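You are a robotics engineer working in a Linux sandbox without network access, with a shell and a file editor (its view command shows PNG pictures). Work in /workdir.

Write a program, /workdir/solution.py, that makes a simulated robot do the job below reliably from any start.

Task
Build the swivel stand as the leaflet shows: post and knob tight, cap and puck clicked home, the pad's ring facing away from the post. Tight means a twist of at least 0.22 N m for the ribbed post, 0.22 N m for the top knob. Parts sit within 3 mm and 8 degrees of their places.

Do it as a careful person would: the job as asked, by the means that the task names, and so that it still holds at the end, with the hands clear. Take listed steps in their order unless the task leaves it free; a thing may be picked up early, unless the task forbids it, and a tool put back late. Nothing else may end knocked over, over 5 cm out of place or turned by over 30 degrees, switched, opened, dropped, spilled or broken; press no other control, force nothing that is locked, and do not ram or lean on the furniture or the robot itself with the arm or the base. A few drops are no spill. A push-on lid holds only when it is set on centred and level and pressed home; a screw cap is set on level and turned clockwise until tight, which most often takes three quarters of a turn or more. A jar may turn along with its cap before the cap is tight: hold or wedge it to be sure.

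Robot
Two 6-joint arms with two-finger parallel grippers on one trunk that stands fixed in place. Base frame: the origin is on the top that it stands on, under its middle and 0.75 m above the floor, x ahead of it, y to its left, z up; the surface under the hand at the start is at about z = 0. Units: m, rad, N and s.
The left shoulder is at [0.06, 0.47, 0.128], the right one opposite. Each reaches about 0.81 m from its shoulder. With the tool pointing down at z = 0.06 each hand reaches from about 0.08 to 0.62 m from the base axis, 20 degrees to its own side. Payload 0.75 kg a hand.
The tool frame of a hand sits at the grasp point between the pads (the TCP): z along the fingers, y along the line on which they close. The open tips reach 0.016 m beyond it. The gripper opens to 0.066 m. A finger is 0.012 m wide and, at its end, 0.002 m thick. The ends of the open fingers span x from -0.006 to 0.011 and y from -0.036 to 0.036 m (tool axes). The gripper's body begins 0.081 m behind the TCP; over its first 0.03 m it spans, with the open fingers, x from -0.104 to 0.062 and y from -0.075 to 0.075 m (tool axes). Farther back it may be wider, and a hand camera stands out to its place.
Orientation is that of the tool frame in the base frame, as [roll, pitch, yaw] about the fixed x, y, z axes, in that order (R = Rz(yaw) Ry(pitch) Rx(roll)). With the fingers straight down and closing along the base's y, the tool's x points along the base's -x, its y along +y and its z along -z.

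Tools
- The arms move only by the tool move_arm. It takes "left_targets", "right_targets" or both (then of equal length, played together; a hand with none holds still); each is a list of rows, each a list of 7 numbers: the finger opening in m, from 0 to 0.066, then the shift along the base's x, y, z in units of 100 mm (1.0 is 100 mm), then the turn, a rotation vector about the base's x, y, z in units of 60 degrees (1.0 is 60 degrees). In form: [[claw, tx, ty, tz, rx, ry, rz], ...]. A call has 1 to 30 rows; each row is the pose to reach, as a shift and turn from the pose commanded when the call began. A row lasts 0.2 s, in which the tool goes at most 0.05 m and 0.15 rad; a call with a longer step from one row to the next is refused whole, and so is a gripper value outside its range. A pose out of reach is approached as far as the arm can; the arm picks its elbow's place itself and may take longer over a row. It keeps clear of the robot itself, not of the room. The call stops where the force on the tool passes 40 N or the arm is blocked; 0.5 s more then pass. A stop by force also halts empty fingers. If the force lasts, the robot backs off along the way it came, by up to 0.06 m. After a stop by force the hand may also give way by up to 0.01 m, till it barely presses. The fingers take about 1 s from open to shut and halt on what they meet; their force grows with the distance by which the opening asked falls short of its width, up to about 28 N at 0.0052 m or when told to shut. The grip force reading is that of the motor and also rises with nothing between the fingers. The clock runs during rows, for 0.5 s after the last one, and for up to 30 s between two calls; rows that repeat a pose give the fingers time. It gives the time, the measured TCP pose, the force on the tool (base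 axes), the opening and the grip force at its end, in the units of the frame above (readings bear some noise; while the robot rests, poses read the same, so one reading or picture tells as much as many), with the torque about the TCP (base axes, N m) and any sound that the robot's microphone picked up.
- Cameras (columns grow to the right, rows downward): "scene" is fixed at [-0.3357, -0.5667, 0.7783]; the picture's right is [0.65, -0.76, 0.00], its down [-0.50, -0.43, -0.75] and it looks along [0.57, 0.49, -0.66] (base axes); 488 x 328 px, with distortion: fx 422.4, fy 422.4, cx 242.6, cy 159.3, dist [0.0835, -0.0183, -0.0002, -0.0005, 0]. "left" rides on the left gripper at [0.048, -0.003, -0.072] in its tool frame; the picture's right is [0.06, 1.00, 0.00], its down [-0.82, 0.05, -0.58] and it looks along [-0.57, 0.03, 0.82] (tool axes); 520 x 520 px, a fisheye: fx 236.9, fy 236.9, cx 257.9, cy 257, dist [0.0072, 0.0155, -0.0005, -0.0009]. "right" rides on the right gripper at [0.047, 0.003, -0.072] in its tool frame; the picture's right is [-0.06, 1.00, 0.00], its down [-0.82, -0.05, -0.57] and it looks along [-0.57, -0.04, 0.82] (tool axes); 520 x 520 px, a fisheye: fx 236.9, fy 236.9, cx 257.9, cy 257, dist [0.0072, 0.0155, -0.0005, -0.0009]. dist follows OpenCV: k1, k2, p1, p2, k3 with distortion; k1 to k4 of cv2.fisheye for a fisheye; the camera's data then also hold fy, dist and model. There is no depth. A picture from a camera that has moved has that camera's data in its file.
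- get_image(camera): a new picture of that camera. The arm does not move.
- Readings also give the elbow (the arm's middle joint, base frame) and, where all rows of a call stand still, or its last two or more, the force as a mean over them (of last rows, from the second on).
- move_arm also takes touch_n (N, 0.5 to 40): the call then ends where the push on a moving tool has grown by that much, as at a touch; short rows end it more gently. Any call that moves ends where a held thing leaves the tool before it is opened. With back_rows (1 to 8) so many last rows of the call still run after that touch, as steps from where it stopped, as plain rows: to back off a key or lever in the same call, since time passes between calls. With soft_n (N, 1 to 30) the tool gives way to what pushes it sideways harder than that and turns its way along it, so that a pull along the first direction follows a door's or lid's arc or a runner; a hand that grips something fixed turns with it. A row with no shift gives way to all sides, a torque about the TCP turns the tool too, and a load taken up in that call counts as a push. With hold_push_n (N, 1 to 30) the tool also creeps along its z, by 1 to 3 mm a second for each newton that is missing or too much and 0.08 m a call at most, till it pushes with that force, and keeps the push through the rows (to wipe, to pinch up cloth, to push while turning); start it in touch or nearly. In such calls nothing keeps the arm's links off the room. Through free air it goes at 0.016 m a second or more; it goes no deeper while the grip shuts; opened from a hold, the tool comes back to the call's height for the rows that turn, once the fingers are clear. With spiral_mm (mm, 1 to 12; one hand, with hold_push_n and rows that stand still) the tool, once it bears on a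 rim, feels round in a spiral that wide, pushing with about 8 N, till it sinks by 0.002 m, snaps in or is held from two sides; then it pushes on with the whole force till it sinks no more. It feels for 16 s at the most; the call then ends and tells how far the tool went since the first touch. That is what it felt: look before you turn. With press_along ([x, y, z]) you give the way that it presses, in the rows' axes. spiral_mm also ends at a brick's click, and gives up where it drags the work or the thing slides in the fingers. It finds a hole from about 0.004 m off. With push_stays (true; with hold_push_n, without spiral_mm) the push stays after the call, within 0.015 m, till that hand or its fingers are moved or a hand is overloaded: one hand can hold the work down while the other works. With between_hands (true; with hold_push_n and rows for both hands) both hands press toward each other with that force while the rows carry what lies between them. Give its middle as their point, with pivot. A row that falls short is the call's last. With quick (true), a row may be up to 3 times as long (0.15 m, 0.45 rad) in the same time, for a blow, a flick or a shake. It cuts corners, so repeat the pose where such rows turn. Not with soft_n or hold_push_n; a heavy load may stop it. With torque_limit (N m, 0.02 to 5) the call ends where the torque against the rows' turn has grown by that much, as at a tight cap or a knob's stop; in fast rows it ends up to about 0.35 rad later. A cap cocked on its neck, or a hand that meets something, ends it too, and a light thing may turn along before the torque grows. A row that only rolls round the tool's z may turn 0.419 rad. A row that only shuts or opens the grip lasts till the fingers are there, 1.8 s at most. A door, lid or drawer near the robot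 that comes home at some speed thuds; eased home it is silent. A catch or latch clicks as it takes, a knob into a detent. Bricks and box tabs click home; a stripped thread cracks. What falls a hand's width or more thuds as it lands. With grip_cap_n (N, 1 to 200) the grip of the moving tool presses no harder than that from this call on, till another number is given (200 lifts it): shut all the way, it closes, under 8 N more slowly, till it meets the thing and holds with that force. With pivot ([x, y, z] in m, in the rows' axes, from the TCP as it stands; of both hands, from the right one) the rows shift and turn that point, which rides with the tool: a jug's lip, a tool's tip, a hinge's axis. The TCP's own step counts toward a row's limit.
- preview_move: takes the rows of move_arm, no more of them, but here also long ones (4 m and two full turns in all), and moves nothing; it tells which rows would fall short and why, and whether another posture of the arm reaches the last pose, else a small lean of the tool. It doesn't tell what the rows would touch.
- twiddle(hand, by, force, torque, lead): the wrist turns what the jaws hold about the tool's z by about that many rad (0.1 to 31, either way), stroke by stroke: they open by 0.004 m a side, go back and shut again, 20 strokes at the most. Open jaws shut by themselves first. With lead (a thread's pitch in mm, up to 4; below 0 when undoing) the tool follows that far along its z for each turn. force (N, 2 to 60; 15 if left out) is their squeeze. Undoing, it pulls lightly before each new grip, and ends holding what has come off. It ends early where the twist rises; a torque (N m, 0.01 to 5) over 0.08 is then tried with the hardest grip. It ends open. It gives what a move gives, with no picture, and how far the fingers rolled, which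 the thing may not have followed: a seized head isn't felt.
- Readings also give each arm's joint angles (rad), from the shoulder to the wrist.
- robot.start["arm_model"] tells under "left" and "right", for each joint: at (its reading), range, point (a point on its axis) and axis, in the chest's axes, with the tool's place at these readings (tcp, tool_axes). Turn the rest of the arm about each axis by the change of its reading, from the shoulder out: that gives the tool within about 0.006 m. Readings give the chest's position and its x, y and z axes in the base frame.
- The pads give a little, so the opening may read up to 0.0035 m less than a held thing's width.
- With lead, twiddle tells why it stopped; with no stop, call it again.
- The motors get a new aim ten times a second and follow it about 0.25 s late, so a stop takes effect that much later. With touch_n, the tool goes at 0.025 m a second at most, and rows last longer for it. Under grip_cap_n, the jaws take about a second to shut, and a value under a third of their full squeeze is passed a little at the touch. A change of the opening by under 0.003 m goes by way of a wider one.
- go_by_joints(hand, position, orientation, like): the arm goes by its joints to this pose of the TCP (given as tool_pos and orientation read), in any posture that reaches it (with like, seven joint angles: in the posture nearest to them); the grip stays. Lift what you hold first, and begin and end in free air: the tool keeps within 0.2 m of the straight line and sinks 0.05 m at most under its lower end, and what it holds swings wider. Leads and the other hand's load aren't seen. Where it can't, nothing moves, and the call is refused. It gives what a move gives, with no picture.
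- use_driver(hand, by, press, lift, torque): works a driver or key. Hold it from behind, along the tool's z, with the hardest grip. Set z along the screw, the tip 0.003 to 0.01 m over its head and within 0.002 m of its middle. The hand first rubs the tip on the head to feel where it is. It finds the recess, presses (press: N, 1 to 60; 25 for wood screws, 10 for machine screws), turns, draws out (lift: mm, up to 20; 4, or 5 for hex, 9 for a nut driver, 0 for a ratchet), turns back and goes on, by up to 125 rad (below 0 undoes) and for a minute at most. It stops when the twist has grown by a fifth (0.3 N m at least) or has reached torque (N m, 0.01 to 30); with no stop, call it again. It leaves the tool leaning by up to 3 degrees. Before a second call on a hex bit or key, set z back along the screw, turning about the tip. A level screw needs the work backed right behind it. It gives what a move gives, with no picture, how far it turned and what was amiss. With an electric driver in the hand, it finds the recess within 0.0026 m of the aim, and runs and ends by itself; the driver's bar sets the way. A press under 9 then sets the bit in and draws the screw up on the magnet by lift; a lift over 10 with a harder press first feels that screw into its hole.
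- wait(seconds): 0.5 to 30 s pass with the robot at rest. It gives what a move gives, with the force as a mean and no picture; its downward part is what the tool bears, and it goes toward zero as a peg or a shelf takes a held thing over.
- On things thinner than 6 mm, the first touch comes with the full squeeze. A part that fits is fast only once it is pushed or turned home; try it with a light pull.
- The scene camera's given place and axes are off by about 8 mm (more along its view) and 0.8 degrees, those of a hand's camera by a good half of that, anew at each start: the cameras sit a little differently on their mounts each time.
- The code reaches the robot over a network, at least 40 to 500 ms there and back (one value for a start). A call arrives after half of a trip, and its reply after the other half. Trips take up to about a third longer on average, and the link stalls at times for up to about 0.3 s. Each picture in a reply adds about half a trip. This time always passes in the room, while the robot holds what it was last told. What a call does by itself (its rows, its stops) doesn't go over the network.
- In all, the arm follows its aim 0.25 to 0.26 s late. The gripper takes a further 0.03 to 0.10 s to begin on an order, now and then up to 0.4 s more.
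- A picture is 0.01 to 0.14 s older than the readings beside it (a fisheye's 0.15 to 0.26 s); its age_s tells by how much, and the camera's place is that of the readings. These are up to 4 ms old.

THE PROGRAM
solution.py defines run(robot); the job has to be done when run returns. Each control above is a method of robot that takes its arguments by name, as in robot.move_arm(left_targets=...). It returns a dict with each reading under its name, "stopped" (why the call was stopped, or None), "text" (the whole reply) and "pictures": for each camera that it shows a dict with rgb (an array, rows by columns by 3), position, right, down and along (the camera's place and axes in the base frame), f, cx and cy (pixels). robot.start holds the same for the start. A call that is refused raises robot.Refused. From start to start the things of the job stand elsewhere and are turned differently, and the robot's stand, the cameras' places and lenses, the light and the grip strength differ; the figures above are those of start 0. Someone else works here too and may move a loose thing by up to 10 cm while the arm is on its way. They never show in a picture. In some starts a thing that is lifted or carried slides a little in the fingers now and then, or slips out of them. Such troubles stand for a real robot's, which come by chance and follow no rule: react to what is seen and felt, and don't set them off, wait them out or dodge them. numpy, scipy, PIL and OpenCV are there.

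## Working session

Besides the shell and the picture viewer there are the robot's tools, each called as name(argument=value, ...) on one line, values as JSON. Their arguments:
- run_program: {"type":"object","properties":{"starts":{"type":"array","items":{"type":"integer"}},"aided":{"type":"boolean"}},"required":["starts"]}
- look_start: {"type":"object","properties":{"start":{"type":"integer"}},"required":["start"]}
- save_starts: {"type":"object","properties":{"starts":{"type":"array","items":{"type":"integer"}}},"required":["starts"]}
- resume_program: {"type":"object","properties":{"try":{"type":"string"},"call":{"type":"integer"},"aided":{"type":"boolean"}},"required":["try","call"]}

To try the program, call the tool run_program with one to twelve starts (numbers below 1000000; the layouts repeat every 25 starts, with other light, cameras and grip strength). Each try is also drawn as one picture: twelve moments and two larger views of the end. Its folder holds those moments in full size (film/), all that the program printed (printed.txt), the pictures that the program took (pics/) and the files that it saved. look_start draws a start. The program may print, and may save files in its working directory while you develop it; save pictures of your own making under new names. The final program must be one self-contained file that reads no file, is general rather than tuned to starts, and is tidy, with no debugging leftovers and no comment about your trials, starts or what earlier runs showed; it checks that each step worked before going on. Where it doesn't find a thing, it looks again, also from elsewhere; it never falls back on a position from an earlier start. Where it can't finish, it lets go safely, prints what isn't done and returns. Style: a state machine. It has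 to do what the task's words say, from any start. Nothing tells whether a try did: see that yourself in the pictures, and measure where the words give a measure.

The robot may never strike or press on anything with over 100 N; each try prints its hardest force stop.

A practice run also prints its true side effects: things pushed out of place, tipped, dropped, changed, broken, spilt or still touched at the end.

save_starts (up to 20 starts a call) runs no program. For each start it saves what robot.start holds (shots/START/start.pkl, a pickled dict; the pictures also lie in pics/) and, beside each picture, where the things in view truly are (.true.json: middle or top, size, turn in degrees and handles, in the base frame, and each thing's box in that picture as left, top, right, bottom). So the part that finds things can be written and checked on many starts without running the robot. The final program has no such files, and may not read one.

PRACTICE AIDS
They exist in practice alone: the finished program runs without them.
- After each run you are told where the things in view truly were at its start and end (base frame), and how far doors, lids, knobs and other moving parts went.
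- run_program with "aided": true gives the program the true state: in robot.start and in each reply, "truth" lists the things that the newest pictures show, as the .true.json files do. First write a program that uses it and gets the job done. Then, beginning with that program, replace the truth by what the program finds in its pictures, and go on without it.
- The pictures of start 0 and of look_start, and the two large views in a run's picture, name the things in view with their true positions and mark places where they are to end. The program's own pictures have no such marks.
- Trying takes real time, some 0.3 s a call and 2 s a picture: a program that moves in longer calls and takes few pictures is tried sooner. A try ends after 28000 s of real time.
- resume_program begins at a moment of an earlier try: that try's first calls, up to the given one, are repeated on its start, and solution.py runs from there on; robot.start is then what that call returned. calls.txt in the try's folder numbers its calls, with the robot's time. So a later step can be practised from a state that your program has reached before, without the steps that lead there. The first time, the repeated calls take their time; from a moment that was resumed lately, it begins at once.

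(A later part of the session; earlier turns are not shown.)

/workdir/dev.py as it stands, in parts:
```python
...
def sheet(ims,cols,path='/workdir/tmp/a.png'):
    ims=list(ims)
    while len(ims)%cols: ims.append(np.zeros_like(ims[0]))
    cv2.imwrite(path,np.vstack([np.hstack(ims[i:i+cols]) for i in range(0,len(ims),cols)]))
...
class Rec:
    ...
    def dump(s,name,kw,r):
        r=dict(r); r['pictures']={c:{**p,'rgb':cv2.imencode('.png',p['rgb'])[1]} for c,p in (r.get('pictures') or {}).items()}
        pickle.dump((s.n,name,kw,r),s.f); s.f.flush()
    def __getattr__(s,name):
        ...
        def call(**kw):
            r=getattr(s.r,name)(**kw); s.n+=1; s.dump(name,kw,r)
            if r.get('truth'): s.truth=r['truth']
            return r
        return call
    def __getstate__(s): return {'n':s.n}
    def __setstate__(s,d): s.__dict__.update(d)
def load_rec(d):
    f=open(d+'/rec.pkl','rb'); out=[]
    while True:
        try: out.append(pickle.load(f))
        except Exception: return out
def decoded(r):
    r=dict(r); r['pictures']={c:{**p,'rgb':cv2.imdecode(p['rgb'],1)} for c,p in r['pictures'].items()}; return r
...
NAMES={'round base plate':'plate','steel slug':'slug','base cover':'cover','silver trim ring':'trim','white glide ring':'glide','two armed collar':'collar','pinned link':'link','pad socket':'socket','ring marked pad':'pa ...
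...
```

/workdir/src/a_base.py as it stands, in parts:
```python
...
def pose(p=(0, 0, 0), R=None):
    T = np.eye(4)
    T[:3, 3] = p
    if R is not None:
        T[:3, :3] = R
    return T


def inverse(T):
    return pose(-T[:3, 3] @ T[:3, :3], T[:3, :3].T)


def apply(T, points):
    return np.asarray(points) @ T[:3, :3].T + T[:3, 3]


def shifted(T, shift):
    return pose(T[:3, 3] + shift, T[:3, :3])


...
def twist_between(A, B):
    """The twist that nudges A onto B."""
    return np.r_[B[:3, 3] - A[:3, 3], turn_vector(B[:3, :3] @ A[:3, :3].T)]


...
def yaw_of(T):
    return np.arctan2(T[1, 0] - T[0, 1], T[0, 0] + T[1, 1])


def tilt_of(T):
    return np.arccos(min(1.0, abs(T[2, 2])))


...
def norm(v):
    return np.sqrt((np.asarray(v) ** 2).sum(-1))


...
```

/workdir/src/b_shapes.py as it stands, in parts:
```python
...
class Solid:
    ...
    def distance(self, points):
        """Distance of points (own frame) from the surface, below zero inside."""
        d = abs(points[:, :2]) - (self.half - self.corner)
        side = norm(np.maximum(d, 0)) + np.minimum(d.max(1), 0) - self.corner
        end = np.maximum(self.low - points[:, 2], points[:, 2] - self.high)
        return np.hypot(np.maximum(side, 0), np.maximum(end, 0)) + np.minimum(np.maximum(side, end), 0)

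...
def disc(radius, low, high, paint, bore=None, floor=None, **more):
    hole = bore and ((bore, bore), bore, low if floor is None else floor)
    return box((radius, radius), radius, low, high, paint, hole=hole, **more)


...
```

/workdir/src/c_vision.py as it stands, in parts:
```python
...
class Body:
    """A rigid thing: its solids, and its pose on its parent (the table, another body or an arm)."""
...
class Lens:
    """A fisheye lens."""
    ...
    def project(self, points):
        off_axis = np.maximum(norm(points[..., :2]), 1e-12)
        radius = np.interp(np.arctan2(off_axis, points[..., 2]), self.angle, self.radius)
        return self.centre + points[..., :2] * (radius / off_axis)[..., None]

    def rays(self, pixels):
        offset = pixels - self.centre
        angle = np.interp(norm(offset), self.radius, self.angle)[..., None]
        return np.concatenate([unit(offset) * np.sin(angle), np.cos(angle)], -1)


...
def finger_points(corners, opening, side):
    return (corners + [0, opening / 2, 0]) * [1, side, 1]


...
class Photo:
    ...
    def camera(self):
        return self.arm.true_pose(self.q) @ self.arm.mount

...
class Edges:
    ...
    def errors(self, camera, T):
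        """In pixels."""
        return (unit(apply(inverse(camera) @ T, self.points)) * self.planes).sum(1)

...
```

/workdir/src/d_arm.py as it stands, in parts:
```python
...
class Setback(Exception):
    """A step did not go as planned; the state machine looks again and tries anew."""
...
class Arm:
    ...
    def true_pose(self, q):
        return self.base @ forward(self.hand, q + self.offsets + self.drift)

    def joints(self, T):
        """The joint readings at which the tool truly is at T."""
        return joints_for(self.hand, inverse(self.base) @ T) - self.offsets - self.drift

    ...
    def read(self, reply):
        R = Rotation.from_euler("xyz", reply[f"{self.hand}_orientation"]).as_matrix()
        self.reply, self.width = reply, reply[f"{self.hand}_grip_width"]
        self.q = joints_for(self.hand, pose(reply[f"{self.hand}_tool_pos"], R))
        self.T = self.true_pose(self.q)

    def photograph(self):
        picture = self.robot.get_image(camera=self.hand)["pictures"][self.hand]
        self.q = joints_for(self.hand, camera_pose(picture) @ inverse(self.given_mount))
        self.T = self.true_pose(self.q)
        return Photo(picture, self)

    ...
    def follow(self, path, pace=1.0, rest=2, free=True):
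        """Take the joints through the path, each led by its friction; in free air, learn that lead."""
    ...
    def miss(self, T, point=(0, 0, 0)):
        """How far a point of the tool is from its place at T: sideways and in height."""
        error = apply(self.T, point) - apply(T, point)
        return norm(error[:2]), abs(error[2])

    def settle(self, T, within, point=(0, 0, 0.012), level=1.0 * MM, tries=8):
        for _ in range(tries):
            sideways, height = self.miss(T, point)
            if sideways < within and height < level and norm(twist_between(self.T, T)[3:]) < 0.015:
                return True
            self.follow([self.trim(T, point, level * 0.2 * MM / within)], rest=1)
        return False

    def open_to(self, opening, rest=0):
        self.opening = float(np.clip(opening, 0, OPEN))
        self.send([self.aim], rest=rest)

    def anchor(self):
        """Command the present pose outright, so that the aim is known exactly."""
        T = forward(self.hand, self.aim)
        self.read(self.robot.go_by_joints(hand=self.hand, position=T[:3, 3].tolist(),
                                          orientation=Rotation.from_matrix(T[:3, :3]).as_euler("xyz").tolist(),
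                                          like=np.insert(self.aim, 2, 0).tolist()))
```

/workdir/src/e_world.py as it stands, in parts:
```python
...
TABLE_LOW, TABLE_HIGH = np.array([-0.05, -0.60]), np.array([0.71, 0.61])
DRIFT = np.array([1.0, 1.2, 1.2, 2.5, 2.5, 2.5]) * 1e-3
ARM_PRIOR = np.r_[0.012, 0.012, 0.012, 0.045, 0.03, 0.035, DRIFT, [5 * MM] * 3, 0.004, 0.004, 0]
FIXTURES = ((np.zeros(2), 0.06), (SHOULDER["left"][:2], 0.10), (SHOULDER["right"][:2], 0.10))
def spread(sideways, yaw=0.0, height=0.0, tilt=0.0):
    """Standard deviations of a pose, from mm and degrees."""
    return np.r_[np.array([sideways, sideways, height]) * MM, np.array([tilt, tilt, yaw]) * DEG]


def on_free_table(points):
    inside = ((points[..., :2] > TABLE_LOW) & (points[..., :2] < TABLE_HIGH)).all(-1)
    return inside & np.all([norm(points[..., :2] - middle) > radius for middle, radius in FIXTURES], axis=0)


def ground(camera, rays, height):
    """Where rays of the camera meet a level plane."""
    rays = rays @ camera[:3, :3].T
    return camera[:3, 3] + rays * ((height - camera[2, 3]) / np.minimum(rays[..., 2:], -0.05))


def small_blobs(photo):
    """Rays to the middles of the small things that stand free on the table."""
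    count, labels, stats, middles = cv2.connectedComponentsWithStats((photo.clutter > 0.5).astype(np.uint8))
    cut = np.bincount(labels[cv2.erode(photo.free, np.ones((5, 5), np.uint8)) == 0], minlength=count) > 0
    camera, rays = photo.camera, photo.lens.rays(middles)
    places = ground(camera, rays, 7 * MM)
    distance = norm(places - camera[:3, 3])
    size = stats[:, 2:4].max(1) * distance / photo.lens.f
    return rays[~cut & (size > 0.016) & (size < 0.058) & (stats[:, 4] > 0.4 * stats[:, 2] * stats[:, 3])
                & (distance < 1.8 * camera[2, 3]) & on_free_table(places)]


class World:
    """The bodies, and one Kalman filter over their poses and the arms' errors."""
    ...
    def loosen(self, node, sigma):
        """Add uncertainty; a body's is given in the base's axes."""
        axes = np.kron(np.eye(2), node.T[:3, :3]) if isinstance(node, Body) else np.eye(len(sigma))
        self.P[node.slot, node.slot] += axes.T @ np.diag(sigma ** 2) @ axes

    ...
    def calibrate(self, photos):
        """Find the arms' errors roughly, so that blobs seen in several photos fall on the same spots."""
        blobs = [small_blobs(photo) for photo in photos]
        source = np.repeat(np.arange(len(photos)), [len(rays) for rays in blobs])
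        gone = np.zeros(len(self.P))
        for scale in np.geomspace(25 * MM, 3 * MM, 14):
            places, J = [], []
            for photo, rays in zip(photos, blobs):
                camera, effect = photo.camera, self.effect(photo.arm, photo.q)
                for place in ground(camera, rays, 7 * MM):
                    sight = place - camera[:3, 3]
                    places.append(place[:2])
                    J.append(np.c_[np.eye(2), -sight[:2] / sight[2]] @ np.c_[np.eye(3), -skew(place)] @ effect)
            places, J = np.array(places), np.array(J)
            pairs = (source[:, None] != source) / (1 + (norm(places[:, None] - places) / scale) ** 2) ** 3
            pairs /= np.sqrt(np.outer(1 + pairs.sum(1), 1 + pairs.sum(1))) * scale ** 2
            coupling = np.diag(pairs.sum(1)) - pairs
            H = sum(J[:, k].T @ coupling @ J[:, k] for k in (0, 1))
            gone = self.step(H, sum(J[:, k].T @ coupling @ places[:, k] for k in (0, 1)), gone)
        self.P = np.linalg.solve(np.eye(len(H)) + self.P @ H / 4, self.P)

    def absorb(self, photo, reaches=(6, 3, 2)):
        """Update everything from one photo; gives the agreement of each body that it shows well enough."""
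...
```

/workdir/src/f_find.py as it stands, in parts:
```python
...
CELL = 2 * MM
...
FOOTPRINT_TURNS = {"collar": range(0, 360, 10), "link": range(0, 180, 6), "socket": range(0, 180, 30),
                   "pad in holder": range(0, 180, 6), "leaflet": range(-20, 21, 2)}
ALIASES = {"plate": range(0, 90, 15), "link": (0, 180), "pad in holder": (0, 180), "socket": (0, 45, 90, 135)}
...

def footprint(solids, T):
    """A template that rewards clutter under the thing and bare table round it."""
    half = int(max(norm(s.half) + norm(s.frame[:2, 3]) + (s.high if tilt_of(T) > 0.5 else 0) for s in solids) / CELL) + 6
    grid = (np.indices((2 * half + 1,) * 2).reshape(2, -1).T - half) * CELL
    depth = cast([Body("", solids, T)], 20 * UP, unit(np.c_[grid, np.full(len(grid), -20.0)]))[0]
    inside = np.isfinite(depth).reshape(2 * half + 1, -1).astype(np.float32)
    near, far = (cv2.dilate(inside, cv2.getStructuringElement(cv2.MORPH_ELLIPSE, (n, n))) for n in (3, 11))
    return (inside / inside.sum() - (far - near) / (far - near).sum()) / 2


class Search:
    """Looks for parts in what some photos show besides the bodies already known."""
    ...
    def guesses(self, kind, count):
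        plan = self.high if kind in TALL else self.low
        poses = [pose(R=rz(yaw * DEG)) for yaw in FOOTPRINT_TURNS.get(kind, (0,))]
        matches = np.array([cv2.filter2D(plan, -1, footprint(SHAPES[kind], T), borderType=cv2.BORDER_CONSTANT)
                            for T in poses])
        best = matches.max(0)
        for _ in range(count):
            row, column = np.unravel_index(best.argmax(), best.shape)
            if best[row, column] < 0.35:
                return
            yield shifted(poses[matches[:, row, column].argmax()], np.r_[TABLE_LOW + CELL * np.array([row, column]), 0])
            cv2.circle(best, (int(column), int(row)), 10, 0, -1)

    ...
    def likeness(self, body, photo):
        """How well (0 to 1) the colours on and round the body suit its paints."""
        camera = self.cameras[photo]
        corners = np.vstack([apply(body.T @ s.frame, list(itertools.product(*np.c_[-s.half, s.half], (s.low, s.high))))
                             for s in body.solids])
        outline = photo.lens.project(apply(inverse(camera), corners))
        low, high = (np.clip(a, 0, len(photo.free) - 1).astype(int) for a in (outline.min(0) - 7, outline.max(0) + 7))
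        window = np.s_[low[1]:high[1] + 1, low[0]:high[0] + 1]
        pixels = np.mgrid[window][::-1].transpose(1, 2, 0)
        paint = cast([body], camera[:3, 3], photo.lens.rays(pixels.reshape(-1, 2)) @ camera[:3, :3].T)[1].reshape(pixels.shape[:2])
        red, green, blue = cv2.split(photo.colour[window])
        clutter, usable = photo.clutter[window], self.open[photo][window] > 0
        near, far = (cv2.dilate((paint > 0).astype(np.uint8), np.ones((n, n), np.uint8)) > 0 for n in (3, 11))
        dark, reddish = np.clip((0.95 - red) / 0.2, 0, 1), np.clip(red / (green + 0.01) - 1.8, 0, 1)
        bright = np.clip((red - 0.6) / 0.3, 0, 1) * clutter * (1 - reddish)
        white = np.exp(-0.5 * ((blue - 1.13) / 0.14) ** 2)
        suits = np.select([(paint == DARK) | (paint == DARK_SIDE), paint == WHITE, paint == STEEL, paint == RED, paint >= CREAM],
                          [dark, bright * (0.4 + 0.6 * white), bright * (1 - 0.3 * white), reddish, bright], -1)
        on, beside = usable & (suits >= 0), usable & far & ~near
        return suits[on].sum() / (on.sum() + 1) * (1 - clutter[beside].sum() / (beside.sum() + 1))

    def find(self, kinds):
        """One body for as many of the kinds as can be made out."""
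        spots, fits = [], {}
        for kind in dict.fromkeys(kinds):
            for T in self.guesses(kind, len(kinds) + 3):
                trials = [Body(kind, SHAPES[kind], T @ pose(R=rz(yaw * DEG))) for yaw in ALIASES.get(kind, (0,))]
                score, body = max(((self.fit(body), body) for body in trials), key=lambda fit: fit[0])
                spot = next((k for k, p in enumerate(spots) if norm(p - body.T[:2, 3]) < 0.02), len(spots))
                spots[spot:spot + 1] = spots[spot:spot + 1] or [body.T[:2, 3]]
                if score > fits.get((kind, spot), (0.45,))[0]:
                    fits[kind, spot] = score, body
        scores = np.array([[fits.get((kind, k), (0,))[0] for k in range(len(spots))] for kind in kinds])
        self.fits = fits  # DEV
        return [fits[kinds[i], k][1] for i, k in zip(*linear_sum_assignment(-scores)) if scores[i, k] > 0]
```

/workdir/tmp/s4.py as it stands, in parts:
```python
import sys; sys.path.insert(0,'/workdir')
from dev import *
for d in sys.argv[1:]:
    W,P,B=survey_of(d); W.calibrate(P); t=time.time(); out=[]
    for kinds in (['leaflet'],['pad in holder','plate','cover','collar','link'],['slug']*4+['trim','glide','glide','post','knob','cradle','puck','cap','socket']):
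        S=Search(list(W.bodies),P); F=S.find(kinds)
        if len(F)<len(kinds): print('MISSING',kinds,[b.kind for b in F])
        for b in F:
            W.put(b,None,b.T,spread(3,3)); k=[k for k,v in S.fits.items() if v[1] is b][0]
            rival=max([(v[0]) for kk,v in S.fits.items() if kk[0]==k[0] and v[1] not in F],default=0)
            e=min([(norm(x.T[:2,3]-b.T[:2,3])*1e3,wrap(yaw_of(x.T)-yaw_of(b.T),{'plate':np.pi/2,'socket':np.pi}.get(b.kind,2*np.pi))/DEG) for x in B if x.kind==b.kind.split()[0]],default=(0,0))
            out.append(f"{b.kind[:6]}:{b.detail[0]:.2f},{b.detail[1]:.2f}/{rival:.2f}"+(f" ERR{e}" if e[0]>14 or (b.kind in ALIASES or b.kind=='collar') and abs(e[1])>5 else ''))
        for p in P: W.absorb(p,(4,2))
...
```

```bash
cd /workdir && export OPENBLAS_NUM_THREADS=1 && python - <<'E'
s=open('/workdir/src/e_world.py').read()
s=s.replace('''    """Rays to the middles of the small things that stand free on the table."""''','''    """Rays to the middles of the small things that stand free on the table, and their likely heights."""''')
s=s.replace('''    return rays[~cut & (size > 0.016) & (size < 0.058) & (stats[:, 4] > 0.4 * stats[:, 2] * stats[:, 3])
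                & (distance < 1.8 * camera[2, 3]) & on_free_table(places)]''','''    dark = np.bincount(labels.ravel(), photo.colour[..., 0].ravel()) < 0.85 * stats[:, 4]
    good = (~cut & (size > 0.016) & (size < 0.058) & (stats[:, 4] > 0.4 * stats[:, 2] * stats[:, 3])
            & (distance < 1.8 * camera[2, 3]) & on_free_table(places))
    return rays[good], np.where(dark, 15 * MM, 9 * MM)[good, None]''')
s=s.replace("[len(rays) for rays in blobs]","[len(rays) for rays, _ in blobs]").replace("for photo, rays in zip(photos, blobs):","for photo, (rays, heights) in zip(photos, blobs):").replace("for place in ground(camera, rays, 7 * MM):","for place in ground(camera, rays, heights):")
s=s.replace("np.geomspace(25 * MM, 3 * MM, 14)","np.geomspace(30 * MM, 5 * MM, 24)").replace("1 + pairs.sum(1))) * scale ** 2","1 + pairs.sum(1))) * (scale / 7) ** 2").replace("self.P @ H / 4","self.P @ H / 16").replace("[5 * MM] * 3","[6 * MM] * 3")
open('/workdir/src/e_world.py','w').write(s)
s=open('/workdir/src/f_find.py').read()
s=s.replace('''def footprint(solids, T):''','''def corners(solids):
    return np.vstack([apply(s.frame, list(itertools.product(*np.c_[-s.half, s.half], (s.low, s.high)))) for s in solids])


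def turned_on_table(solids, yaw):
    """The pose in which the thing stands on the table's origin with its middle."""
    points = corners(solids)
    return pose(R=rz(yaw)) @ pose((points.min(0) + points.max(0)) * [-0.5, -0.5, 0])


def footprint(solids, T):''')
s=s.replace('''    half = int(max(norm(s.half) + norm(s.frame[:2, 3]) + (s.high if tilt_of(T) > 0.5 else 0) for s in solids) / CELL) + 6''','''    half = int(abs(apply(T, corners(solids))[:, :2]).max() / CELL) + 6''')
s=s.replace('''        poses = [pose(R=rz(yaw * DEG)) for yaw in FOOTPRINT_TURNS.get(kind, (0,))]
        matches = np.array([cv2.filter2D(plan, -1, footprint(SHAPES[kind], T), borderType=cv2.BORDER_CONSTANT)
                            for T in poses])''','''        yaws, solids = np.array(FOOTPRINT_TURNS.get(kind, (0,))) * DEG, SHAPES[kind]
        matches = np.array([cv2.filter2D(plan, -1, footprint(solids, turned_on_table(solids, yaw)),
                                         borderType=cv2.BORDER_CONSTANT) for yaw in yaws])''')
s=s.replace('''            yield shifted(poses[matches[:, row, column].argmax()], np.r_[TABLE_LOW + CELL * np.array([row, column]), 0])''','''            yaw, place = yaws[matches[:, row, column].argmax()], np.r_[TABLE_LOW + CELL * np.array([row, column]), 0]
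            yield [Body(kind, solids, shifted(turned_on_table(solids, yaw + alias * DEG), place))
                   for alias in ALIASES.get(kind, (0,))]''')
s=s.replace('''            for T in self.guesses(kind, len(kinds) + 3):
                trials = [Body(kind, SHAPES[kind], T @ pose(R=rz(yaw * DEG))) for yaw in ALIASES.get(kind, (0,))]
''','''            for trials in self.guesses(kind, len(kinds) + 3):
''')
s=s.replace('''        corners = np.vstack([apply(body.T @ s.frame, list(itertools.product(*np.c_[-s.half, s.half], (s.low, s.high))))
                             for s in body.solids])
        outline = photo.lens.project(apply(inverse(camera), corners))''','''        outline = photo.lens.project(apply(inverse(camera) @ body.T, corners(body.solids)))''')
open('/workdir/src/f_find.py','w').write(s)
E
python tmp/s4.py runs/008* runs/009_start7
```

```text
runs/008_start1 14.4 leafle:0.80,0.63/0.60 pad in:0.81,0.77/0.47 plate:0.87,0.92/0.63 cover:0.81,0.98/0.70 collar:0.85,0.90/0.00 link:0.68,0.90/0.70 slug:0.96,0.83/0.85 slug:0.93,0.72/0.85 slug:0.98,0.87/0.85 slug:0.99,0.94/0.85 trim:0.95,0.84/0.72 glide:0.95,0.89/0.00 glide:0.98,0.78/0.00 post:0.74,0.88/0.52 knob:0.89,0.86/0.68 cradle:0.82,0.96/0.65 puck:0.95,0.87/0.81 cap:0.98,0.82/0.00 socket:0.87,0.97/0.73
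runs/008_start2 14.2 leafle:0.80,0.63/0.63 pad in:0.67,0.75/0.46 plate:0.92,0.93/0.57 cover:0.53,0.87/0.71 collar:0.86,0.97/0.00 link:0.84,0.89/0.67 slug:0.99,0.92/0.83 slug:0.99,0.85/0.83 slug:0.99,0.84/0.83 slug:0.99,0.75/0.83 trim:0.98,0.80/0.69 glide:0.97,0.84/0.00 glide:0.93,0.91/0.00 post:0.79,0.84/0.59 knob:0.80,0.88/0.65 cradle:0.86,0.79/0.67 puck:0.95,0.90/0.91 cap:0.85,0.80/0.00 socket:0.89,1.00/0.65
runs/008_start3 13.4 leafle:0.93,0.57/0.56 pad in:0.71,0.74/0.00 plate:0.78,0.85/0.60 cover:0.86,0.97/0.66 collar:0.84,0.87/0.00 link:0.72,0.90/0.64 slug:0.99,0.96/0.81 slug:0.92,0.90/0.81 slug:0.86,0.88/0.81 slug:0.84,0.89/0.81 trim:0.97,0.87/0.66 glide:0.87,0.74/0.54 glide:0.79,0.76/0.54 post:0.85,0.90/0.59 knob:0.78,0.86/0.63 cradle:0.86,0.80/0.69 puck:0.97,0.77/0.71 cap:0.91,0.75/0.00 socket:0.97,0.99/0.59
runs/008_start6 13.1 leafle:0.75,0.72/0.70 pad in:0.75,0.81/0.00 plate:0.87,0.85/0.62 cover:0.12,0.95/0.65 collar:0.87,0.98/0.00 link:0.76,0.92/0.67 slug:1.00,0.79/0.83 slug:0.93,0.83/0.83 slug:0.88,0.79/0.83 slug:0.82,0.75/0.83 trim:0.98,0.90/0.65 glide:0.97,0.85/0.00 glide:0.99,0.91/0.00 post:0.84,0.88/0.57 knob:0.92,0.88/0.66 cradle:0.87,0.94/0.67 puck:0.94,0.77/0.89 cap:0.96,0.91/0.00 socket:0.93,0.94/0.73
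runs/009_start7 14.1 leafle:0.86,0.60/0.62 pad in:0.65,0.79/0.47 plate:0.83,0.97/0.59 cover:0.82,0.99/0.72 collar:0.79,0.87/0.48 link:0.69,0.86/0.62 slug:0.85,0.81/0.82 slug:0.96,0.83/0.82 slug:0.88,0.90/0.82 slug:0.99,0.84/0.82 trim:0.97,0.91/0.69 glide:0.99,0.85/0.00 glide:0.95,0.84/0.00 post:0.72,0.90/0.58 knob:0.94,0.88/0.71 cradle:0.92,0.92/0.74 puck:0.96,0.78/0.81 cap:0.88,0.78/0.00 socket:0.91,0.99/0.70
```

```bash
cd /workdir && export OPENBLAS_NUM_THREADS=1 && cat > src/g_plan.py <<'E'


# ---------------------------------------------------------------- the leaflet's steps

ANY_TURN = tuple(range(0, 360, 15))


@dataclass(frozen=True)
class Grip:
    """How a part is held: the finger tips' place on it and its width there (mm), and the hand's headings."""
    tips: tuple
    width: float
    headings: tuple = ANY_TURN
    most_lean: float = 40

    def tool(self, heading, lean, screw=False):
        """The tool's pose in the part's frame; what is to be screwed is held on the wrist's axis."""
        rise = 5 * (np.cos(lean * DEG) + abs(np.sin(lean * DEG)))
        pinch = pose((np.array(self.tips) + rise * UP) * MM, rz(heading * DEG) @ ry(-lean * DEG) @ DOWN)
        return pinch @ pose((0 if screw else -3 * MM, 0, -11 * MM))


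GRIPS = {
    "plate": Grip((0, 0, 26), 21.5), "slug": Grip((0, 0, 6), 27), "cover": Grip((0, 0, 27), 40, most_lean=30),
    "trim": Grip((0, 0, 2), 41), "post": Grip((0, 0, 20), 38), "glide": Grip((0, 0, 2), 38),
    "collar": Grip((0, 0, 7), 47, (-15, 0, 15, 165, 180, 195)), "knob": Grip((0, 0, 4), 37.5),
    "cradle": Grip((0, 0, 16), 35.5), "link": Grip((-19, 0, 4), 17, (0, 180)), "puck": Grip((0, 0, 5.5), 27.5),
    "cap": Grip((0, 0, 2.5), 17.5), "socket": Grip((0, 0, 20), 20, (0, 180)), "pad": Grip((0, 0, 103), 7.5, (0, 180)),
}


@dataclass(eq=False)
class Step:
    """A part goes onto its carrier from above. Sizes in mm: its seat there, and how far above the seat
    the two first meet (entry) and it is clear of the carrier (clear)."""
    name: str
    kind: str
    carrier: str
    seat: tuple
    entry: float
    clear: float
    turns: tuple = ANY_TURN
    fixing: str = "rests"
    body: Body = None


def leaflet_steps():
    return [Step(f"slug {k + 1}", "slug", "plate", (*at, 7.5), 3.5, 4) for k, at in enumerate(POCKETS)] + [
        Step("cover", "cover", "plate", (0, 0, 4), 25, 56),
        Step("trim ring", "trim", "plate", (0, 0, 38), 7, 22),
        Step("post", "post", "plate", (0, 0, 46), 14, 14, fixing="screws"),
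        Step("lower glide ring", "glide", "post", (0, 0, 40), 32, 46),
        Step("collar", "collar", "post", (0, 0, 48), 24, 38),
        Step("upper glide ring", "glide", "post", (0, 0, 65), 7, 21),
        Step("knob", "knob", "post", (0, 0, 73), 13, 13, fixing="screws"),
        Step("cradle", "cradle", "collar", (*ROUND_PIN, 9), 13, 13),
        Step("link", "link", "collar", (*SQUARE_PIN, 9), 15, 25, turns=(0,)),
        Step("puck", "puck", "cradle", (0, 0, 21.5), 4, 4, fixing="clicks"),
        Step("cap", "cap", "collar", (*SQUARE_PIN, 25), 8, 8, fixing="clicks"),
        Step("socket", "socket", "link", (*LINK_PIN, 15.5), 11, 12, turns=(0, 180)),
        Step("pad", "pad", "socket", (0, 0, 14), 22, 22, turns=(0,))]


# ---------------------------------------------------------------- keeping clear of things

WALL_X, WALL_Y = 0.705, 0.612
PASSING, CLOSE = 14 * MM, 2.5 * MM


def lattice(low, high, step):
    """Points on the surface of a box, from mm."""
    axes = [np.linspace(a, b, int(np.ceil((b - a) / step)) + 1) for a, b in zip(low, high)]
    points = np.array(list(itertools.product(*axes)))
    return points[(np.isclose(points, low) | np.isclose(points, high)).any(1)] * MM


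HAND_BODY = np.vstack([lattice((-45, -80, -125), (66, 80, -76), 23), lattice((-130, -40, -160), (-45, 40, -76), 23),
                       lattice((30, -22, -76), (72, 22, -54), 22), lattice((-50, -50, -250), (50, 50, -150), 50)])
FINGER_BODY = np.array([(x, y, 16 - back) for back in (0, 5, 11, 18, 26, 36, 48, 62, 78)
                        for x in np.linspace(-1.5 - 0.37 * back, 9 + 0.22 * back, 3)
                        for y in (0, min(2.5 + 0.47 * back, 40))]) * MM


def hand_points(opening):
    return np.vstack([HAND_BODY] + [finger_points(FINGER_BODY, opening, side) for side in (1, -1)])


def surface_points(solids):
    return np.vstack([s.points(np.c_[rim, np.full(len(rim), level), np.zeros(len(rim))])[0]
                      for s in solids for rim in [s.rim(0.012)] for level in (0, 1)])


def clearance(points, bodies, far=0.05):
    """The least distance from the points to the bodies, the walls, the mast and the arms' feet."""
    least = min(far, WALL_X - points[:, 0].max(), WALL_Y - points[:, 1].max())
    low, high = points.min(0) - far, points.max(0) + far
    for body in bodies + FURNITURE:
        T = body.T
        box_corners = apply(T, corners(body.solids))
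        first, last = box_corners.min(0), box_corners.max(0)
        if (first < high).all() and (last > low).all():
            near = points[((points > first - far) & (points < last + far)).all(1)]
            for solid in body.solids:
                least = solid.distance(apply(inverse(T @ solid.frame), near)).min(initial=least)
    return least


FURNITURE = [Body("mast", [disc(56, 0, 30, DARK), disc(32, 0, 1000, DARK)], pose())] + [
    Body("foot", [box((102, 102), 75, 0, 20, DARK), disc(72, 0, 170, DARK)], pose(SHOULDER[hand] * [1, 1, 0])) for hand in HANDS]


def posture_margin(arm, q):
    """Below zero where a joint is beyond its limit or the upper arm leans back too near the wall."""
    corner = SHOULDER[arm.hand] + rz(SIDE[arm.hand] * q[0])[:, 0] * 0.3 * np.sin(q[1])
    return min((q - JOINT_MIN).min(), (JOINT_MAX - q).min(), 10 * (WALL_Y - 0.065 - corner[1]))


def pose_cost(arm, T, rise, points, obstacles):
    """How awkward it is to come down from that far above onto the pose T; infinite where it can't be done."""
    postures = [arm.joints(shifted(T, height * UP)) for height in (0, rise)]
    margin = min(posture_margin(arm, q) for q in postures)
    if margin < 0.06:
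        return np.inf
    placed = apply(T, points)
    room = clearance(np.vstack([placed + height * UP for height in np.arange(0, rise + 0.01, 0.015)]), obstacles)
    if room < CLOSE or placed[:, 2].min() < 0:
        return np.inf
    return 0.25 * abs(postures[0][5]) + abs(postures[0][3]) + 6 * max(0, 0.35 - margin) + 120 * max(0, 0.012 - room)


def hand_pose(hand, x, y, z, heading, lean=0):
    """A pose of the left hand with the fingers down, or its mirror image for the right."""
    return pose((x, -SIDE[hand] * y, z), rz(-SIDE[hand] * heading * DEG) @ ry(-lean * DEG) @ DOWN)


def find_route(arm, goal, points, obstacles):
    """Joint angles along a way to the goal on which the points of the hand stay clear, or None."""
    start, dice = arm.T, np.random.default_rng(0)
    wanted = min([PASSING] + [clearance(apply(T, points), obstacles) - MM for T in (start, goal)])
    least_margin = min(0, posture_margin(arm, arm.q))

    def raised(T, height):
        return shifted(T, max(0, height - T[2, 3]) * UP)

    def detour():
        share, bearing, reach = dice.uniform(), dice.uniform(0, 1.5), dice.uniform(0.28, 0.48)
        via = hand_pose(arm.hand, 0.06 + reach * np.cos(bearing), 0.47 - reach * np.sin(bearing), dice.uniform(0.08, 0.3), -bearing / DEG)
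        roll = SIDE[arm.hand] * (share * arm.q[5] + (1 - share) * arm.joints(goal)[5])
        return [shifted(start, dice.choice([0, 0.04, 0.1]) * UP), via @ pose(R=rz(roll)),
                shifted(goal, dice.choice([0, 0.04, 0.1]) * UP), goal]

    def length(way):
        return norm(np.diff([T[:3, 3] for T in [start] + way], axis=0)).sum()

    ways = [[raised(start, z), raised(goal, z), goal] for z in np.arange(min(start[2, 3], goal[2, 3]), 0.32, 0.02)]
    for way in sorted(ways + [detour() for _ in range(250)], key=lambda way: length(way) + 0.05 * len(way)):
        path = [arm.q]
        for T in way:
            path += arm.line(path[-1], T)
        if min(posture_margin(arm, q) for q in path) >= least_margin:
            swept = np.vstack([apply(arm.true_pose(q), points) for q in path])
            if swept[:, 2].min() > min(0.008, apply(start, points)[:, 2].min() - MM) and clearance(swept, obstacles, PASSING) >= wanted:
                return path[1:]
    return None
E
cat > src/h_task.py <<'E'


# ---------------------------------------------------------------- handling parts

PARK = (0.33, 0.47, 0.24, 0)
SURVEY = ((0.20, 0.10, 0.21, -80), (0.31, 0.04, 0.2, -50), (0.42, 0.13, 0.21, 0, 8), (0.45, 0.28, 0.21, -60),
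          (0.47, 0.42, 0.21, 10, 8), (0.30, 0.42, 0.21, 60), (0.33, 0.22, 0.22, 0), (0.19, 0.19, 0.2, -50, -8))
HOVER = 15 * MM


class Fitter:
    """What the two hands can do with the parts."""

    def __init__(self, robot):
        self.arms = [Arm(robot, hand) for hand in HANDS]
        self.world = World(self.arms)

    def part(self, kind):
        return next((body for body in self.world.bodies if body.kind == kind), None)

    def held(self, arm):
        return next((body for body in self.world.bodies if body.parent is arm), None)

    def others(self, *bodies):
        return [other for other in self.world.bodies if other not in bodies]

    def look(self, arm, reaches=(8, 4, 2)):
        self.photo = arm.photograph()
        return self.world.absorb(self.photo, reaches)

    def travel(self, arm, goal, opening=None, rest=2):
        load, points = self.held(arm), hand_points(max(arm.width, opening or 0))
        if load:
            points = np.vstack([points, apply(load.local, surface_points(load.solids))])
        path = find_route(arm, goal, points, self.others(load))
        if path is None:
            raise Setback(f"the {arm.hand} arm finds no free way")
        arm.opening = arm.opening if opening is None else opening
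        arm.follow(path, rest=rest)

    def park(self, arm):
        home = hand_pose(arm.hand, *PARK)
        if arm.miss(home)[0] > 0.03:
            self.travel(arm, home)

    def survey(self):
        photos = []
        for arm in self.arms:
            arm.anchor()
        self.park(self.arms[1])
        for arm in self.arms:
            for view in SURVEY:
                self.travel(arm, hand_pose(arm.hand, *view))
                photos.append(arm.photograph())
            self.park(arm)
        world = self.world
        world.calibrate(photos)
        small = ["slug"] * 4 + ["trim", "glide", "glide", "puck", "cap", "knob"]
        for stages in ([small + ["plate", "cover"]], [["leaflet", "pad in holder"], ["plate", "cover", "collar", "link"], small + ["post", "cradle", "socket"]]):
            world.bodies = []
            for kinds in stages:
                for body in Search(world.bodies, photos).find(kinds):
                    world.put(body, None, body.T, spread(4, 4))
            for photo in photos:
                world.absorb(photo, (6, 3, 2))
        holder = self.part("pad in holder")
        holder.kind, holder.solids = "holder", SHAPES["holder"]
        world.put(Body("pad", SHAPES["pad"], None), holder, pose(7 * MM * UP), spread(1, 1, 0.3, 1))

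    def goals(self, step):
        seat = self.part(step.carrier).T @ pose(np.array(step.seat) * MM)
        if step.kind == "collar":
            away = seat[:3, 3] - SHOULDER["right"]
            return [seat @ pose(R=rz(np.arctan2(away[1], away[0]) - yaw_of(seat) - a * DEG)) for a in (90, 75)]
        return [seat @ pose(R=rz(a * DEG)) for a in step.turns]

    def plan_transfer(self, body, goals, rise, screw=False):
        """The best arm and grip (the tool's pose on the body) for taking the body to one of the goals."""
        grip, obstacles, plans = GRIPS[body.kind], self.others(body), []
        wide, narrow = hand_points(min(OPEN, (grip.width + 20) * MM)), hand_points((grip.width + 8) * MM)
        for lean in (0,) if screw else (0, 10, -10, 20, -20, 30, -30, 40, -40):
            if abs(lean) > grip.most_lean or plans and min(plan[0] for plan in plans) < 0.06 * abs(lean) + 0.3:
                break
            for arm in self.arms:
                costs = {}
                for heading in grip.headings:
                    tool = grip.tool(heading, lean, screw)
                    cost = pose_cost(arm, body.T @ tool, 0.04, wide, obstacles) + 0.06 * abs(lean)
                    for goal in goals if np.isfinite(cost) else ():
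                        key = ((goal @ tool).round(3) + 0.0).tobytes()
                        if key not in costs:
                            costs[key] = pose_cost(arm, goal @ tool, rise, narrow, obstacles)
                        plans.append((cost + costs[key], arm, tool))
        best = min(plans, key=lambda plan: plan[0], default=(np.inf,))
        return best[1:] if np.isfinite(best[0]) else None

    def pick(self, arm, body, tool):
        grip, world = GRIPS[body.kind], self.world
        for other in self.arms:
            if other is not arm:
                self.park(other)
        rise = corners(body.solids)[:, 2].max() - grip.tips[2] * MM + HOVER
        self.travel(arm, shifted(body.T @ tool, rise * UP), min(OPEN, (grip.width + 20) * MM))
        world.loosen(body, spread(2, 2))
        if self.look(arm).get(body, 0) < 0.5:
            raise Setback(f"the {body.kind} is not where it was")
        arm.go(shifted(body.T @ tool, 0.5 * MM * UP), pace=0.4, rest=1)
        arm.settle(body.T @ tool, 1.2 * MM, level=1.0 * MM, tries=4)
        arm.open_to(0, rest=1)
        local = inverse(arm.T) @ body.T
        note("pick", body.kind, arm.hand, "width", arm.width, "off", twist_between(inverse(tool), local) * 1e3)  # DEV
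        if abs(arm.width - grip.width * MM) > 4.5 * MM:
            raise Setback(f"the fingers missed the {body.kind}")
        wanted = inverse(tool)
        world.put(body, arm, pose(wanted[:3, 3] + (apply(local, np.array(grip.tips) * MM) - apply(wanted, np.array(grip.tips) * MM)) * [1, 0, 1], wanted[:3, :3]), spread(1, 1.5, 0.5, 1.5))
        arm.go(shifted(arm.T, (0.04 if body.kind == "pad" else 0.02) * UP), pace=0.5)
        seen = self.look(arm)
        note("   in hand", seen.get(body), twist_between(wanted, body.local) * 1e3)  # DEV

    def best_goal(self, arm, body, goals, rise):
        points, obstacles = hand_points(arm.width + 8 * MM), self.others(body)
        costs = [pose_cost(arm, goal @ inverse(body.local), rise, points, obstacles) for goal in goals]
        if not np.isfinite(min(costs)):
            raise Setback(f"the {body.kind} can't be brought to its place as it is held")
        return int(np.argmin(costs))

    def release(self, arm, body, parent, local):
        arm.open_to(arm.width + 10 * MM)
        self.world.put(body, parent, local, spread(1, 2, 1, 1) if parent else spread(2, 3))
        rise = corners(body.solids)[:, 2].max() - GRIPS[body.kind].tips[2] * MM + HOVER
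        arm.go(shifted(arm.T, rise * UP), pace=0.5)
        return self.look(arm).get(body, 0)

    def set_down(self, arm, body, goals):
        goal = goals[self.best_goal(arm, body, [shifted(g, 2 * MM * UP) for g in goals], 0.02)]
        T = goal @ inverse(body.local)
        self.travel(arm, shifted(T, 0.02 * UP))
        arm.follow(arm.line(arm.q, shifted(T, -2.5 * MM * UP)), pace=0.25, free=False)
        return self.release(arm, body, None, pose(body.T[:3, 3] * [1, 1, 0], rz(yaw_of(body.T))))

    def insert(self, arm, step):
        body, carrier, world = step.body, self.part(step.carrier), self.world
        goals = self.goals(step)
        seat = inverse(carrier.T) @ goals[self.best_goal(arm, body, [shifted(g, 3 * MM * UP) for g in goals], step.clear * MM + HOVER)]

        def tool(height):
            return shifted(carrier.T @ seat @ inverse(body.local), height * UP)

        def offset():
            return (body.T - carrier.T @ seat)[:3, 3]

        self.travel(arm, tool(step.clear * MM + HOVER))
        world.loosen(self.part("plate"), spread(1, 1))
        seen = self.look(arm)
        note("   hover", seen.get(body), seen.get(carrier), offset() * 1e3)  # DEV
        entry = step.entry * MM
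        for attempt in range(8):
            arm.go(tool(entry + 4 * MM), pace=0.4)
            if attempt == 0:
                self.look(arm)
            arm.settle(tool(entry + 4 * MM), 0.6 * MM, body.local[:3, 3], 2 * MM, 4)
            before = offset()  # DEV
            arm.follow(arm.line(arm.q, tool(entry - 8 * MM)), pace=0.2, free=False)
            after = offset()  # DEV
            world.loosen(self.part("plate"), spread(0.5, 0.5))
            world.loosen(body, spread(0.3, 0.3, 0.2, 0.5))
            seen = self.look(arm)
            note("   peck", before * 1e3, after * 1e3, offset() * 1e3, "entry", step.entry, seen.get(body), seen.get(carrier))  # DEV
            if offset()[2] < entry - 2 * MM:
                break
        else:
            raise Setback(f"the {step.name} does not go on")
        if entry > 5 * MM:
            arm.follow(arm.line(arm.q, tool(-4 * MM)), pace=0.2, free=False)
            note("   down", offset() * 1e3)  # DEV
        return seat
E
cat >> dev.py <<'E'
import os,re
LOG=None
def note(*a):
    global LOG
    if LOG is None: LOG=open('notes.txt','w') if '/runs/' in os.getcwd() else sys.stdout
    print(f'[{ROBOT[0].n if ROBOT else ""}]',*[round(float(x),3) if isinstance(x,float) else x for x in a],file=LOG,flush=True)
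ROBOT=[]
def trace_photo(W,photo,edges,ag):
    if ROBOT and '/runs/' in os.getcwd():
        with open('looks.pkl','ab') as f: pickle.dump((ROBOT[0].n,photo.camera,[(b.kind,b.T,isinstance(b.parent,Arm),e.points.astype('f'),e.errors(photo.camera,b.T).astype('f'),ag.get(b)) for b,e in edges.items()]),f)
def true_of(kind,near):
    T=[t for t in (ROBOT[0].truth or []) if NAMES.get(t['name'])==kind]
    if T:
        t=min(T,key=lambda t:norm(np.array(t['centre'])-near)); return t['centre'],t['foot_top_z'],t['yaw'],t['tilt']
def checkpoint(obj,tag):
    pickle.dump(obj,open(f'ck_{ROBOT[0].n}.pkl','wb')); note('CHECKPOINT',tag)
def restore(robot,d,n):
    obj=pickle.load(open(f'/workdir/runs/{d}/ck_{n}.pkl','rb')); robot=Rec(robot,n); ROBOT[:]=[robot]
    for a in obj.arms: a.robot=robot
    return obj
def show_looks(d,ns,cols=3,n=520,crop=None,dots=True):
    R={k:r for k,name,kw,r in load_rec(d) if name=='get_image'}; L={}; f=open(d+'/looks.pkl','rb')
    while True:
        try: x=pickle.load(f); L[x[0]]=x
        except Exception: break
    ims=[]
    for k in ns:
        k=max(j for j in R if j<=k); p=list(decoded(R[k])['pictures'].values())[0]; lens=Lens(p); cx,cy,h=crop or (260,260,260); s=n/2/h; M=np.array([[-s,0,n/2+s*cx],[0,-s,n/2+s*cy]])
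        im=cv2.warpAffine((255*(p['rgb'][...,::-1]/255.)**.65).astype(np.uint8),M,(n,n),flags=cv2.INTER_CUBIC)
        if k in L and dots:
            for kind,T,held,pts,err,ag in L[k][2]:
                for (x,y),v in zip(lens.project(apply(inverse(L[k][1])@T,pts))*-s+M[:,2],err): cv2.circle(im,(int(x*16),int(y*16)),13,(0,255,0) if abs(v)<.6 else (0,255,255) if abs(v)<1.2 else (0,0,255),-1,cv2.LINE_AA,4)
        cv2.putText(im,str(k),(3,18),0,.6,(0,255,255),1); ims.append(im)
    sheet(ims,cols)
E
python - <<'E'
s=open('/workdir/dev.py').read()
s=s.replace("            if r.get('truth'): s.truth=r['truth']\n","""            if r.get('truth'): s.truth=r['truth']
            for line in r['text'].split('\\n'):
                if name!='get_image' and not re.match(r'(clock|left_|right_|chest|stops so far|(left|right) joints allow)',line): note('      TEXT',line[:200])
""")
open('/workdir/dev.py','w').write(s)
E
cat > solution.py <<'E'
import sys; sys.path.insert(0,'/workdir')
from dev import *
def run(robot):
    robot=Rec(robot); ROBOT[:]=[robot]; F=Fitter(robot); F.survey(); F.steps=leaflet_steps()
    for step in F.steps[:7]:
        F.photo=None; checkpoint(F,step.name)
        goals=[shifted(g,3*MM*UP) for g in F.goals(step)]
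        body=min((b for b in F.world.bodies if b.kind==step.kind and not b.parent),key=lambda b:norm(b.T[:3,3]-goals[0][:3,3])); step.body=body
        t=time.time(); arm,tool=F.plan_transfer(body,goals,step.clear*MM+HOVER,step.fixing=='screws'); note('plan',time.time()-t,tilt_of(tool)/DEG)
        F.pick(arm,body,tool); seat=F.insert(arm,step)
        if step.fixing=='screws': F.photo=None; F.seat=seat; checkpoint(F,'inserted'); F.look(arm)
        else: note('   seen',F.release(arm,body,F.part(step.carrier),seat),twist_between(seat,body.local)*1e3)
        note('   true',true_of(step.kind,body.T[:3,3]),true_of('plate',0))
E
```

```text
(no output)
```

run_program(starts=[0,5,13], aided=true)

```text
start 0: the program ran to its end; ended at 260 s after 184 calls; force stops 0; side effects: sw post is still touched; picture: runs/010_start0/film.png
truly, at the start (base frame, m): round base plate middle [0.176, 0.155, 0.03], turned -30.0 degrees; steel slug middle [0.379, 0.02, 0.007], turned -6.0 degrees; steel slug middle [0.446, 0.084, 0.007], turned 88.0 degrees; steel slug middle [0.316, 0.169, 0.007], turned -134.0 degrees; steel slug middle [0.3, 0.231, 0.007], turned 4.0 degrees; base cover middle [0.227, 0.424, 0.017], turned 110.0 degrees; silver trim ring middle [0.297, -0.039, 0.004], turned 21.0 degrees; white glide ring middle [0.224, -0.02, 0.004], turned -34.0 degrees; white glide ring middle [0.373, -0.062, 0.004], turned 168.0 degrees; two armed collar middle [0.288, -0.217, 0.017], turned 165.0 degrees; pinned link middle [0.536, -0.378, 0.014], turned -73.0 degrees; pad socket middle [0.2, -0.091, 0.018], turned -76.0 degrees; ring marked pad middle [0.405, -0.343, 0.069], turned -90.0 degrees; watch cradle middle [0.198, -0.247, 0.013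], turned 81.0 degrees; ribbed post middle [0.318, 0.045, 0.043], turned 18.0 degrees; top knob middle [0.44, -0.175, 0.01], turned 149.0 degrees
truly, at the end (base frame, m): round base plate middle [0.176, 0.155, 0.03], turned -30.0 degrees; base cover middle [0.177, 0.155, 0.022], turned 46.0 degrees; silver trim ring middle [0.177, 0.154, 0.043], turned -2.0 degrees; white glide ring middle [0.224, -0.02, 0.004], turned -34.0 degrees; white glide ring middle [0.373, -0.062, 0.004], turned 168.0 degrees; two armed collar middle [0.288, -0.217, 0.017], turned 165.0 degrees; pinned link middle [0.536, -0.378, 0.014], turned -73.0 degrees; pad socket middle [0.2, -0.091, 0.018], turned -76.0 degrees; ring marked pad middle [0.405, -0.343, 0.069], turned -90.0 degrees; watch cradle middle [0.198, -0.247, 0.013], turned 81.0 degrees; ribbed post middle [0.177, 0.155, 0.093], turned 0.0 degrees; top knob middle [0.44, -0.175, 0.01], turned 149.0 degrees; red pin cap middle [0.11, -0.339, 0.006], turned 50.0 degrees; white watch puck middle [0.442, -0.021, 0.006], turned 122.0 degrees; spare link middle [0.32, -0.785, 0.008], turned 4.0 degrees; lead hank middle [0.461, -0.78, 0.011], turned -5.0 degrees

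start 5: the program crashed; ended at 180 s after 104 calls; force stops 0; side effects: sw slug1 is still touched; picture: runs/010_start5/film.png
truly, at the start (base frame, m): round base plate middle [0.202, 0.157, 0.03], turned -74.0 degrees; steel slug middle [0.447, 0.262, 0.007], turned -30.0 degrees; steel slug middle [0.433, 0.162, 0.007], turned 156.0 degrees; steel slug middle [0.35, -0.136, 0.007], turned -99.0 degrees; steel slug middle [0.394, 0.298, 0.007], turned 3.0 degrees; base cover middle [0.243, 0.46, 0.017], turned -144.0 degrees; silver trim ring middle [0.296, -0.02, 0.004], turned -103.0 degrees; white glide ring middle [0.223, -0.097, 0.004], turned -125.0 degrees; white glide ring middle [0.423, 0.029, 0.004], turned 107.0 degrees; two armed collar middle [0.148, -0.261, 0.017], turned -80.0 degrees; pinned link middle [0.504, -0.349, 0.014], turned 113.0 degrees; pad socket middle [0.259, -0.164, 0.018], turned -98.0 degrees; ring marked pad middle [0.405, -0.343, 0.069], turned -90.0 degrees; watch cradle middle [0.297, -0.396, 0.013], turned -110.0 degrees; ribbed post middle [0.149, 0.296, 0.043], turned 114.0 degrees; top knob middle [0.428, -0.154, 0.01], turned -133.0 degrees
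truly, at the end (base frame, m): round base plate middle [0.203, 0.155, 0.03], turned -74.0 degrees; steel slug middle [0.447, 0.262, 0.007], turned -30.0 degrees; steel slug middle [0.17, 0.172, 0.017], turned 142.0 degrees; steel slug middle [0.35, -0.136, 0.007], turned -99.0 degrees; steel slug middle [0.221, 0.188, 0.015], turned -55.0 degrees; base cover middle [0.243, 0.46, 0.017], turned -144.0 degrees; silver trim ring middle [0.296, -0.02, 0.004], turned -103.0 degrees; white glide ring middle [0.223, -0.097, 0.004], turned -125.0 degrees; white glide ring middle [0.423, 0.029, 0.004], turned 107.0 degrees; two armed collar middle [0.148, -0.261, 0.017], turned -80.0 degrees; pinned link middle [0.504, -0.349, 0.014], turned 113.0 degrees; pad socket middle [0.259, -0.164, 0.018], turned -98.0 degrees; ring marked pad middle [0.405, -0.343, 0.069], turned -90.0 degrees; watch cradle middle [0.297, -0.396, 0.013], turned -110.0 degrees; ribbed post middle [0.149, 0.296, 0.043], turned 114.0 degrees; top knob middle [0.428, -0.154, 0.01], turned -133.0 degrees
Traceback (most recent call last):
  File "solution.py", line 10, in run
    F.pick(arm,body,tool); seat=F.insert(arm,step)
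                                ~~~~~~~~^^^^^^^^^^
  File "/workdir/src/h_task.py", line 172, in insert
    raise Setback(f"the {step.name} does not go on")
dev.Setback: the slug 2 does not go on

start 13: the program crashed; ended at 251 s after 128 calls; force stops 0; side effects: sw slug3 is still touched; picture: runs/010_start13/film.png
truly, at the start (base frame, m): round base plate middle [0.256, 0.081, 0.03], turned 56.0 degrees; steel slug middle [0.264, 0.261, 0.007], turned -67.0 degrees; steel slug middle [0.325, -0.053, 0.007], turned -136.0 degrees; steel slug middle [0.37, 0.229, 0.007], turned -37.0 degrees; steel slug middle [0.41, -0.026, 0.007], turned -157.0 degrees; base cover middle [0.441, 0.434, 0.017], turned 118.0 degrees; silver trim ring middle [0.152, 0.305, 0.004], turned 84.0 degrees; white glide ring middle [0.494, -0.194, 0.004], turned 92.0 degrees; white glide ring middle [0.431, -0.143, 0.004], turned -99.0 degrees; two armed collar middle [0.309, -0.229, 0.017], turned 169.0 degrees; pinned link middle [0.584, -0.217, 0.014], turned 39.0 degrees; pad socket middle [0.514, -0.331, 0.018], turned -156.0 degrees; ring marked pad middle [0.405, -0.343, 0.069], turned -90.0 degrees; watch cradle middle [0.239, -0.364, 0.013], turned -35.0 degrees; ribbed post middle [0.082, 0.242, 0.043], turned 164.0 degrees; top knob middle [0.079, -0.121, 0.01], turned 4.0 degrees
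truly, at the end (base frame, m): round base plate middle [0.257, 0.083, 0.03], turned 56.0 degrees; steel slug middle [0.25, 0.12, 0.015], turned -85.0 degrees; steel slug middle [0.22, 0.076, 0.015], turned -150.0 degrees; steel slug middle [0.37, 0.229, 0.007], turned -37.0 degrees; steel slug middle [0.265, 0.045, 0.016], turned -143.0 degrees; base cover middle [0.441, 0.434, 0.017], turned 118.0 degrees; silver trim ring middle [0.152, 0.305, 0.004], turned 84.0 degrees; white glide ring middle [0.494, -0.194, 0.004], turned 92.0 degrees; white glide ring middle [0.431, -0.143, 0.004], turned -99.0 degrees; two armed collar middle [0.309, -0.229, 0.017], turned 169.0 degrees; pinned link middle [0.584, -0.217, 0.014], turned 39.0 degrees; pad socket middle [0.514, -0.331, 0.018], turned -156.0 degrees; ring marked pad middle [0.405, -0.343, 0.069], turned -90.0 degrees; ribbed post middle [0.082, 0.242, 0.043], turned 164.0 degrees; top knob middle [0.079, -0.121, 0.01], turned 4.0 degrees; red pin cap middle [0.261, -0.071, 0.006], turned -91.0 degrees
Traceback (most recent call last):
  File "solution.py", line 10, in run
    F.pick(arm,body,tool); seat=F.insert(arm,step)
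                                ~~~~~~~~^^^^^^^^^^
  File "/workdir/src/h_task.py", line 172, in insert
    raise Setback(f"the {step.name} does not go on")
dev.Setback: the slug 3 does not go on
```

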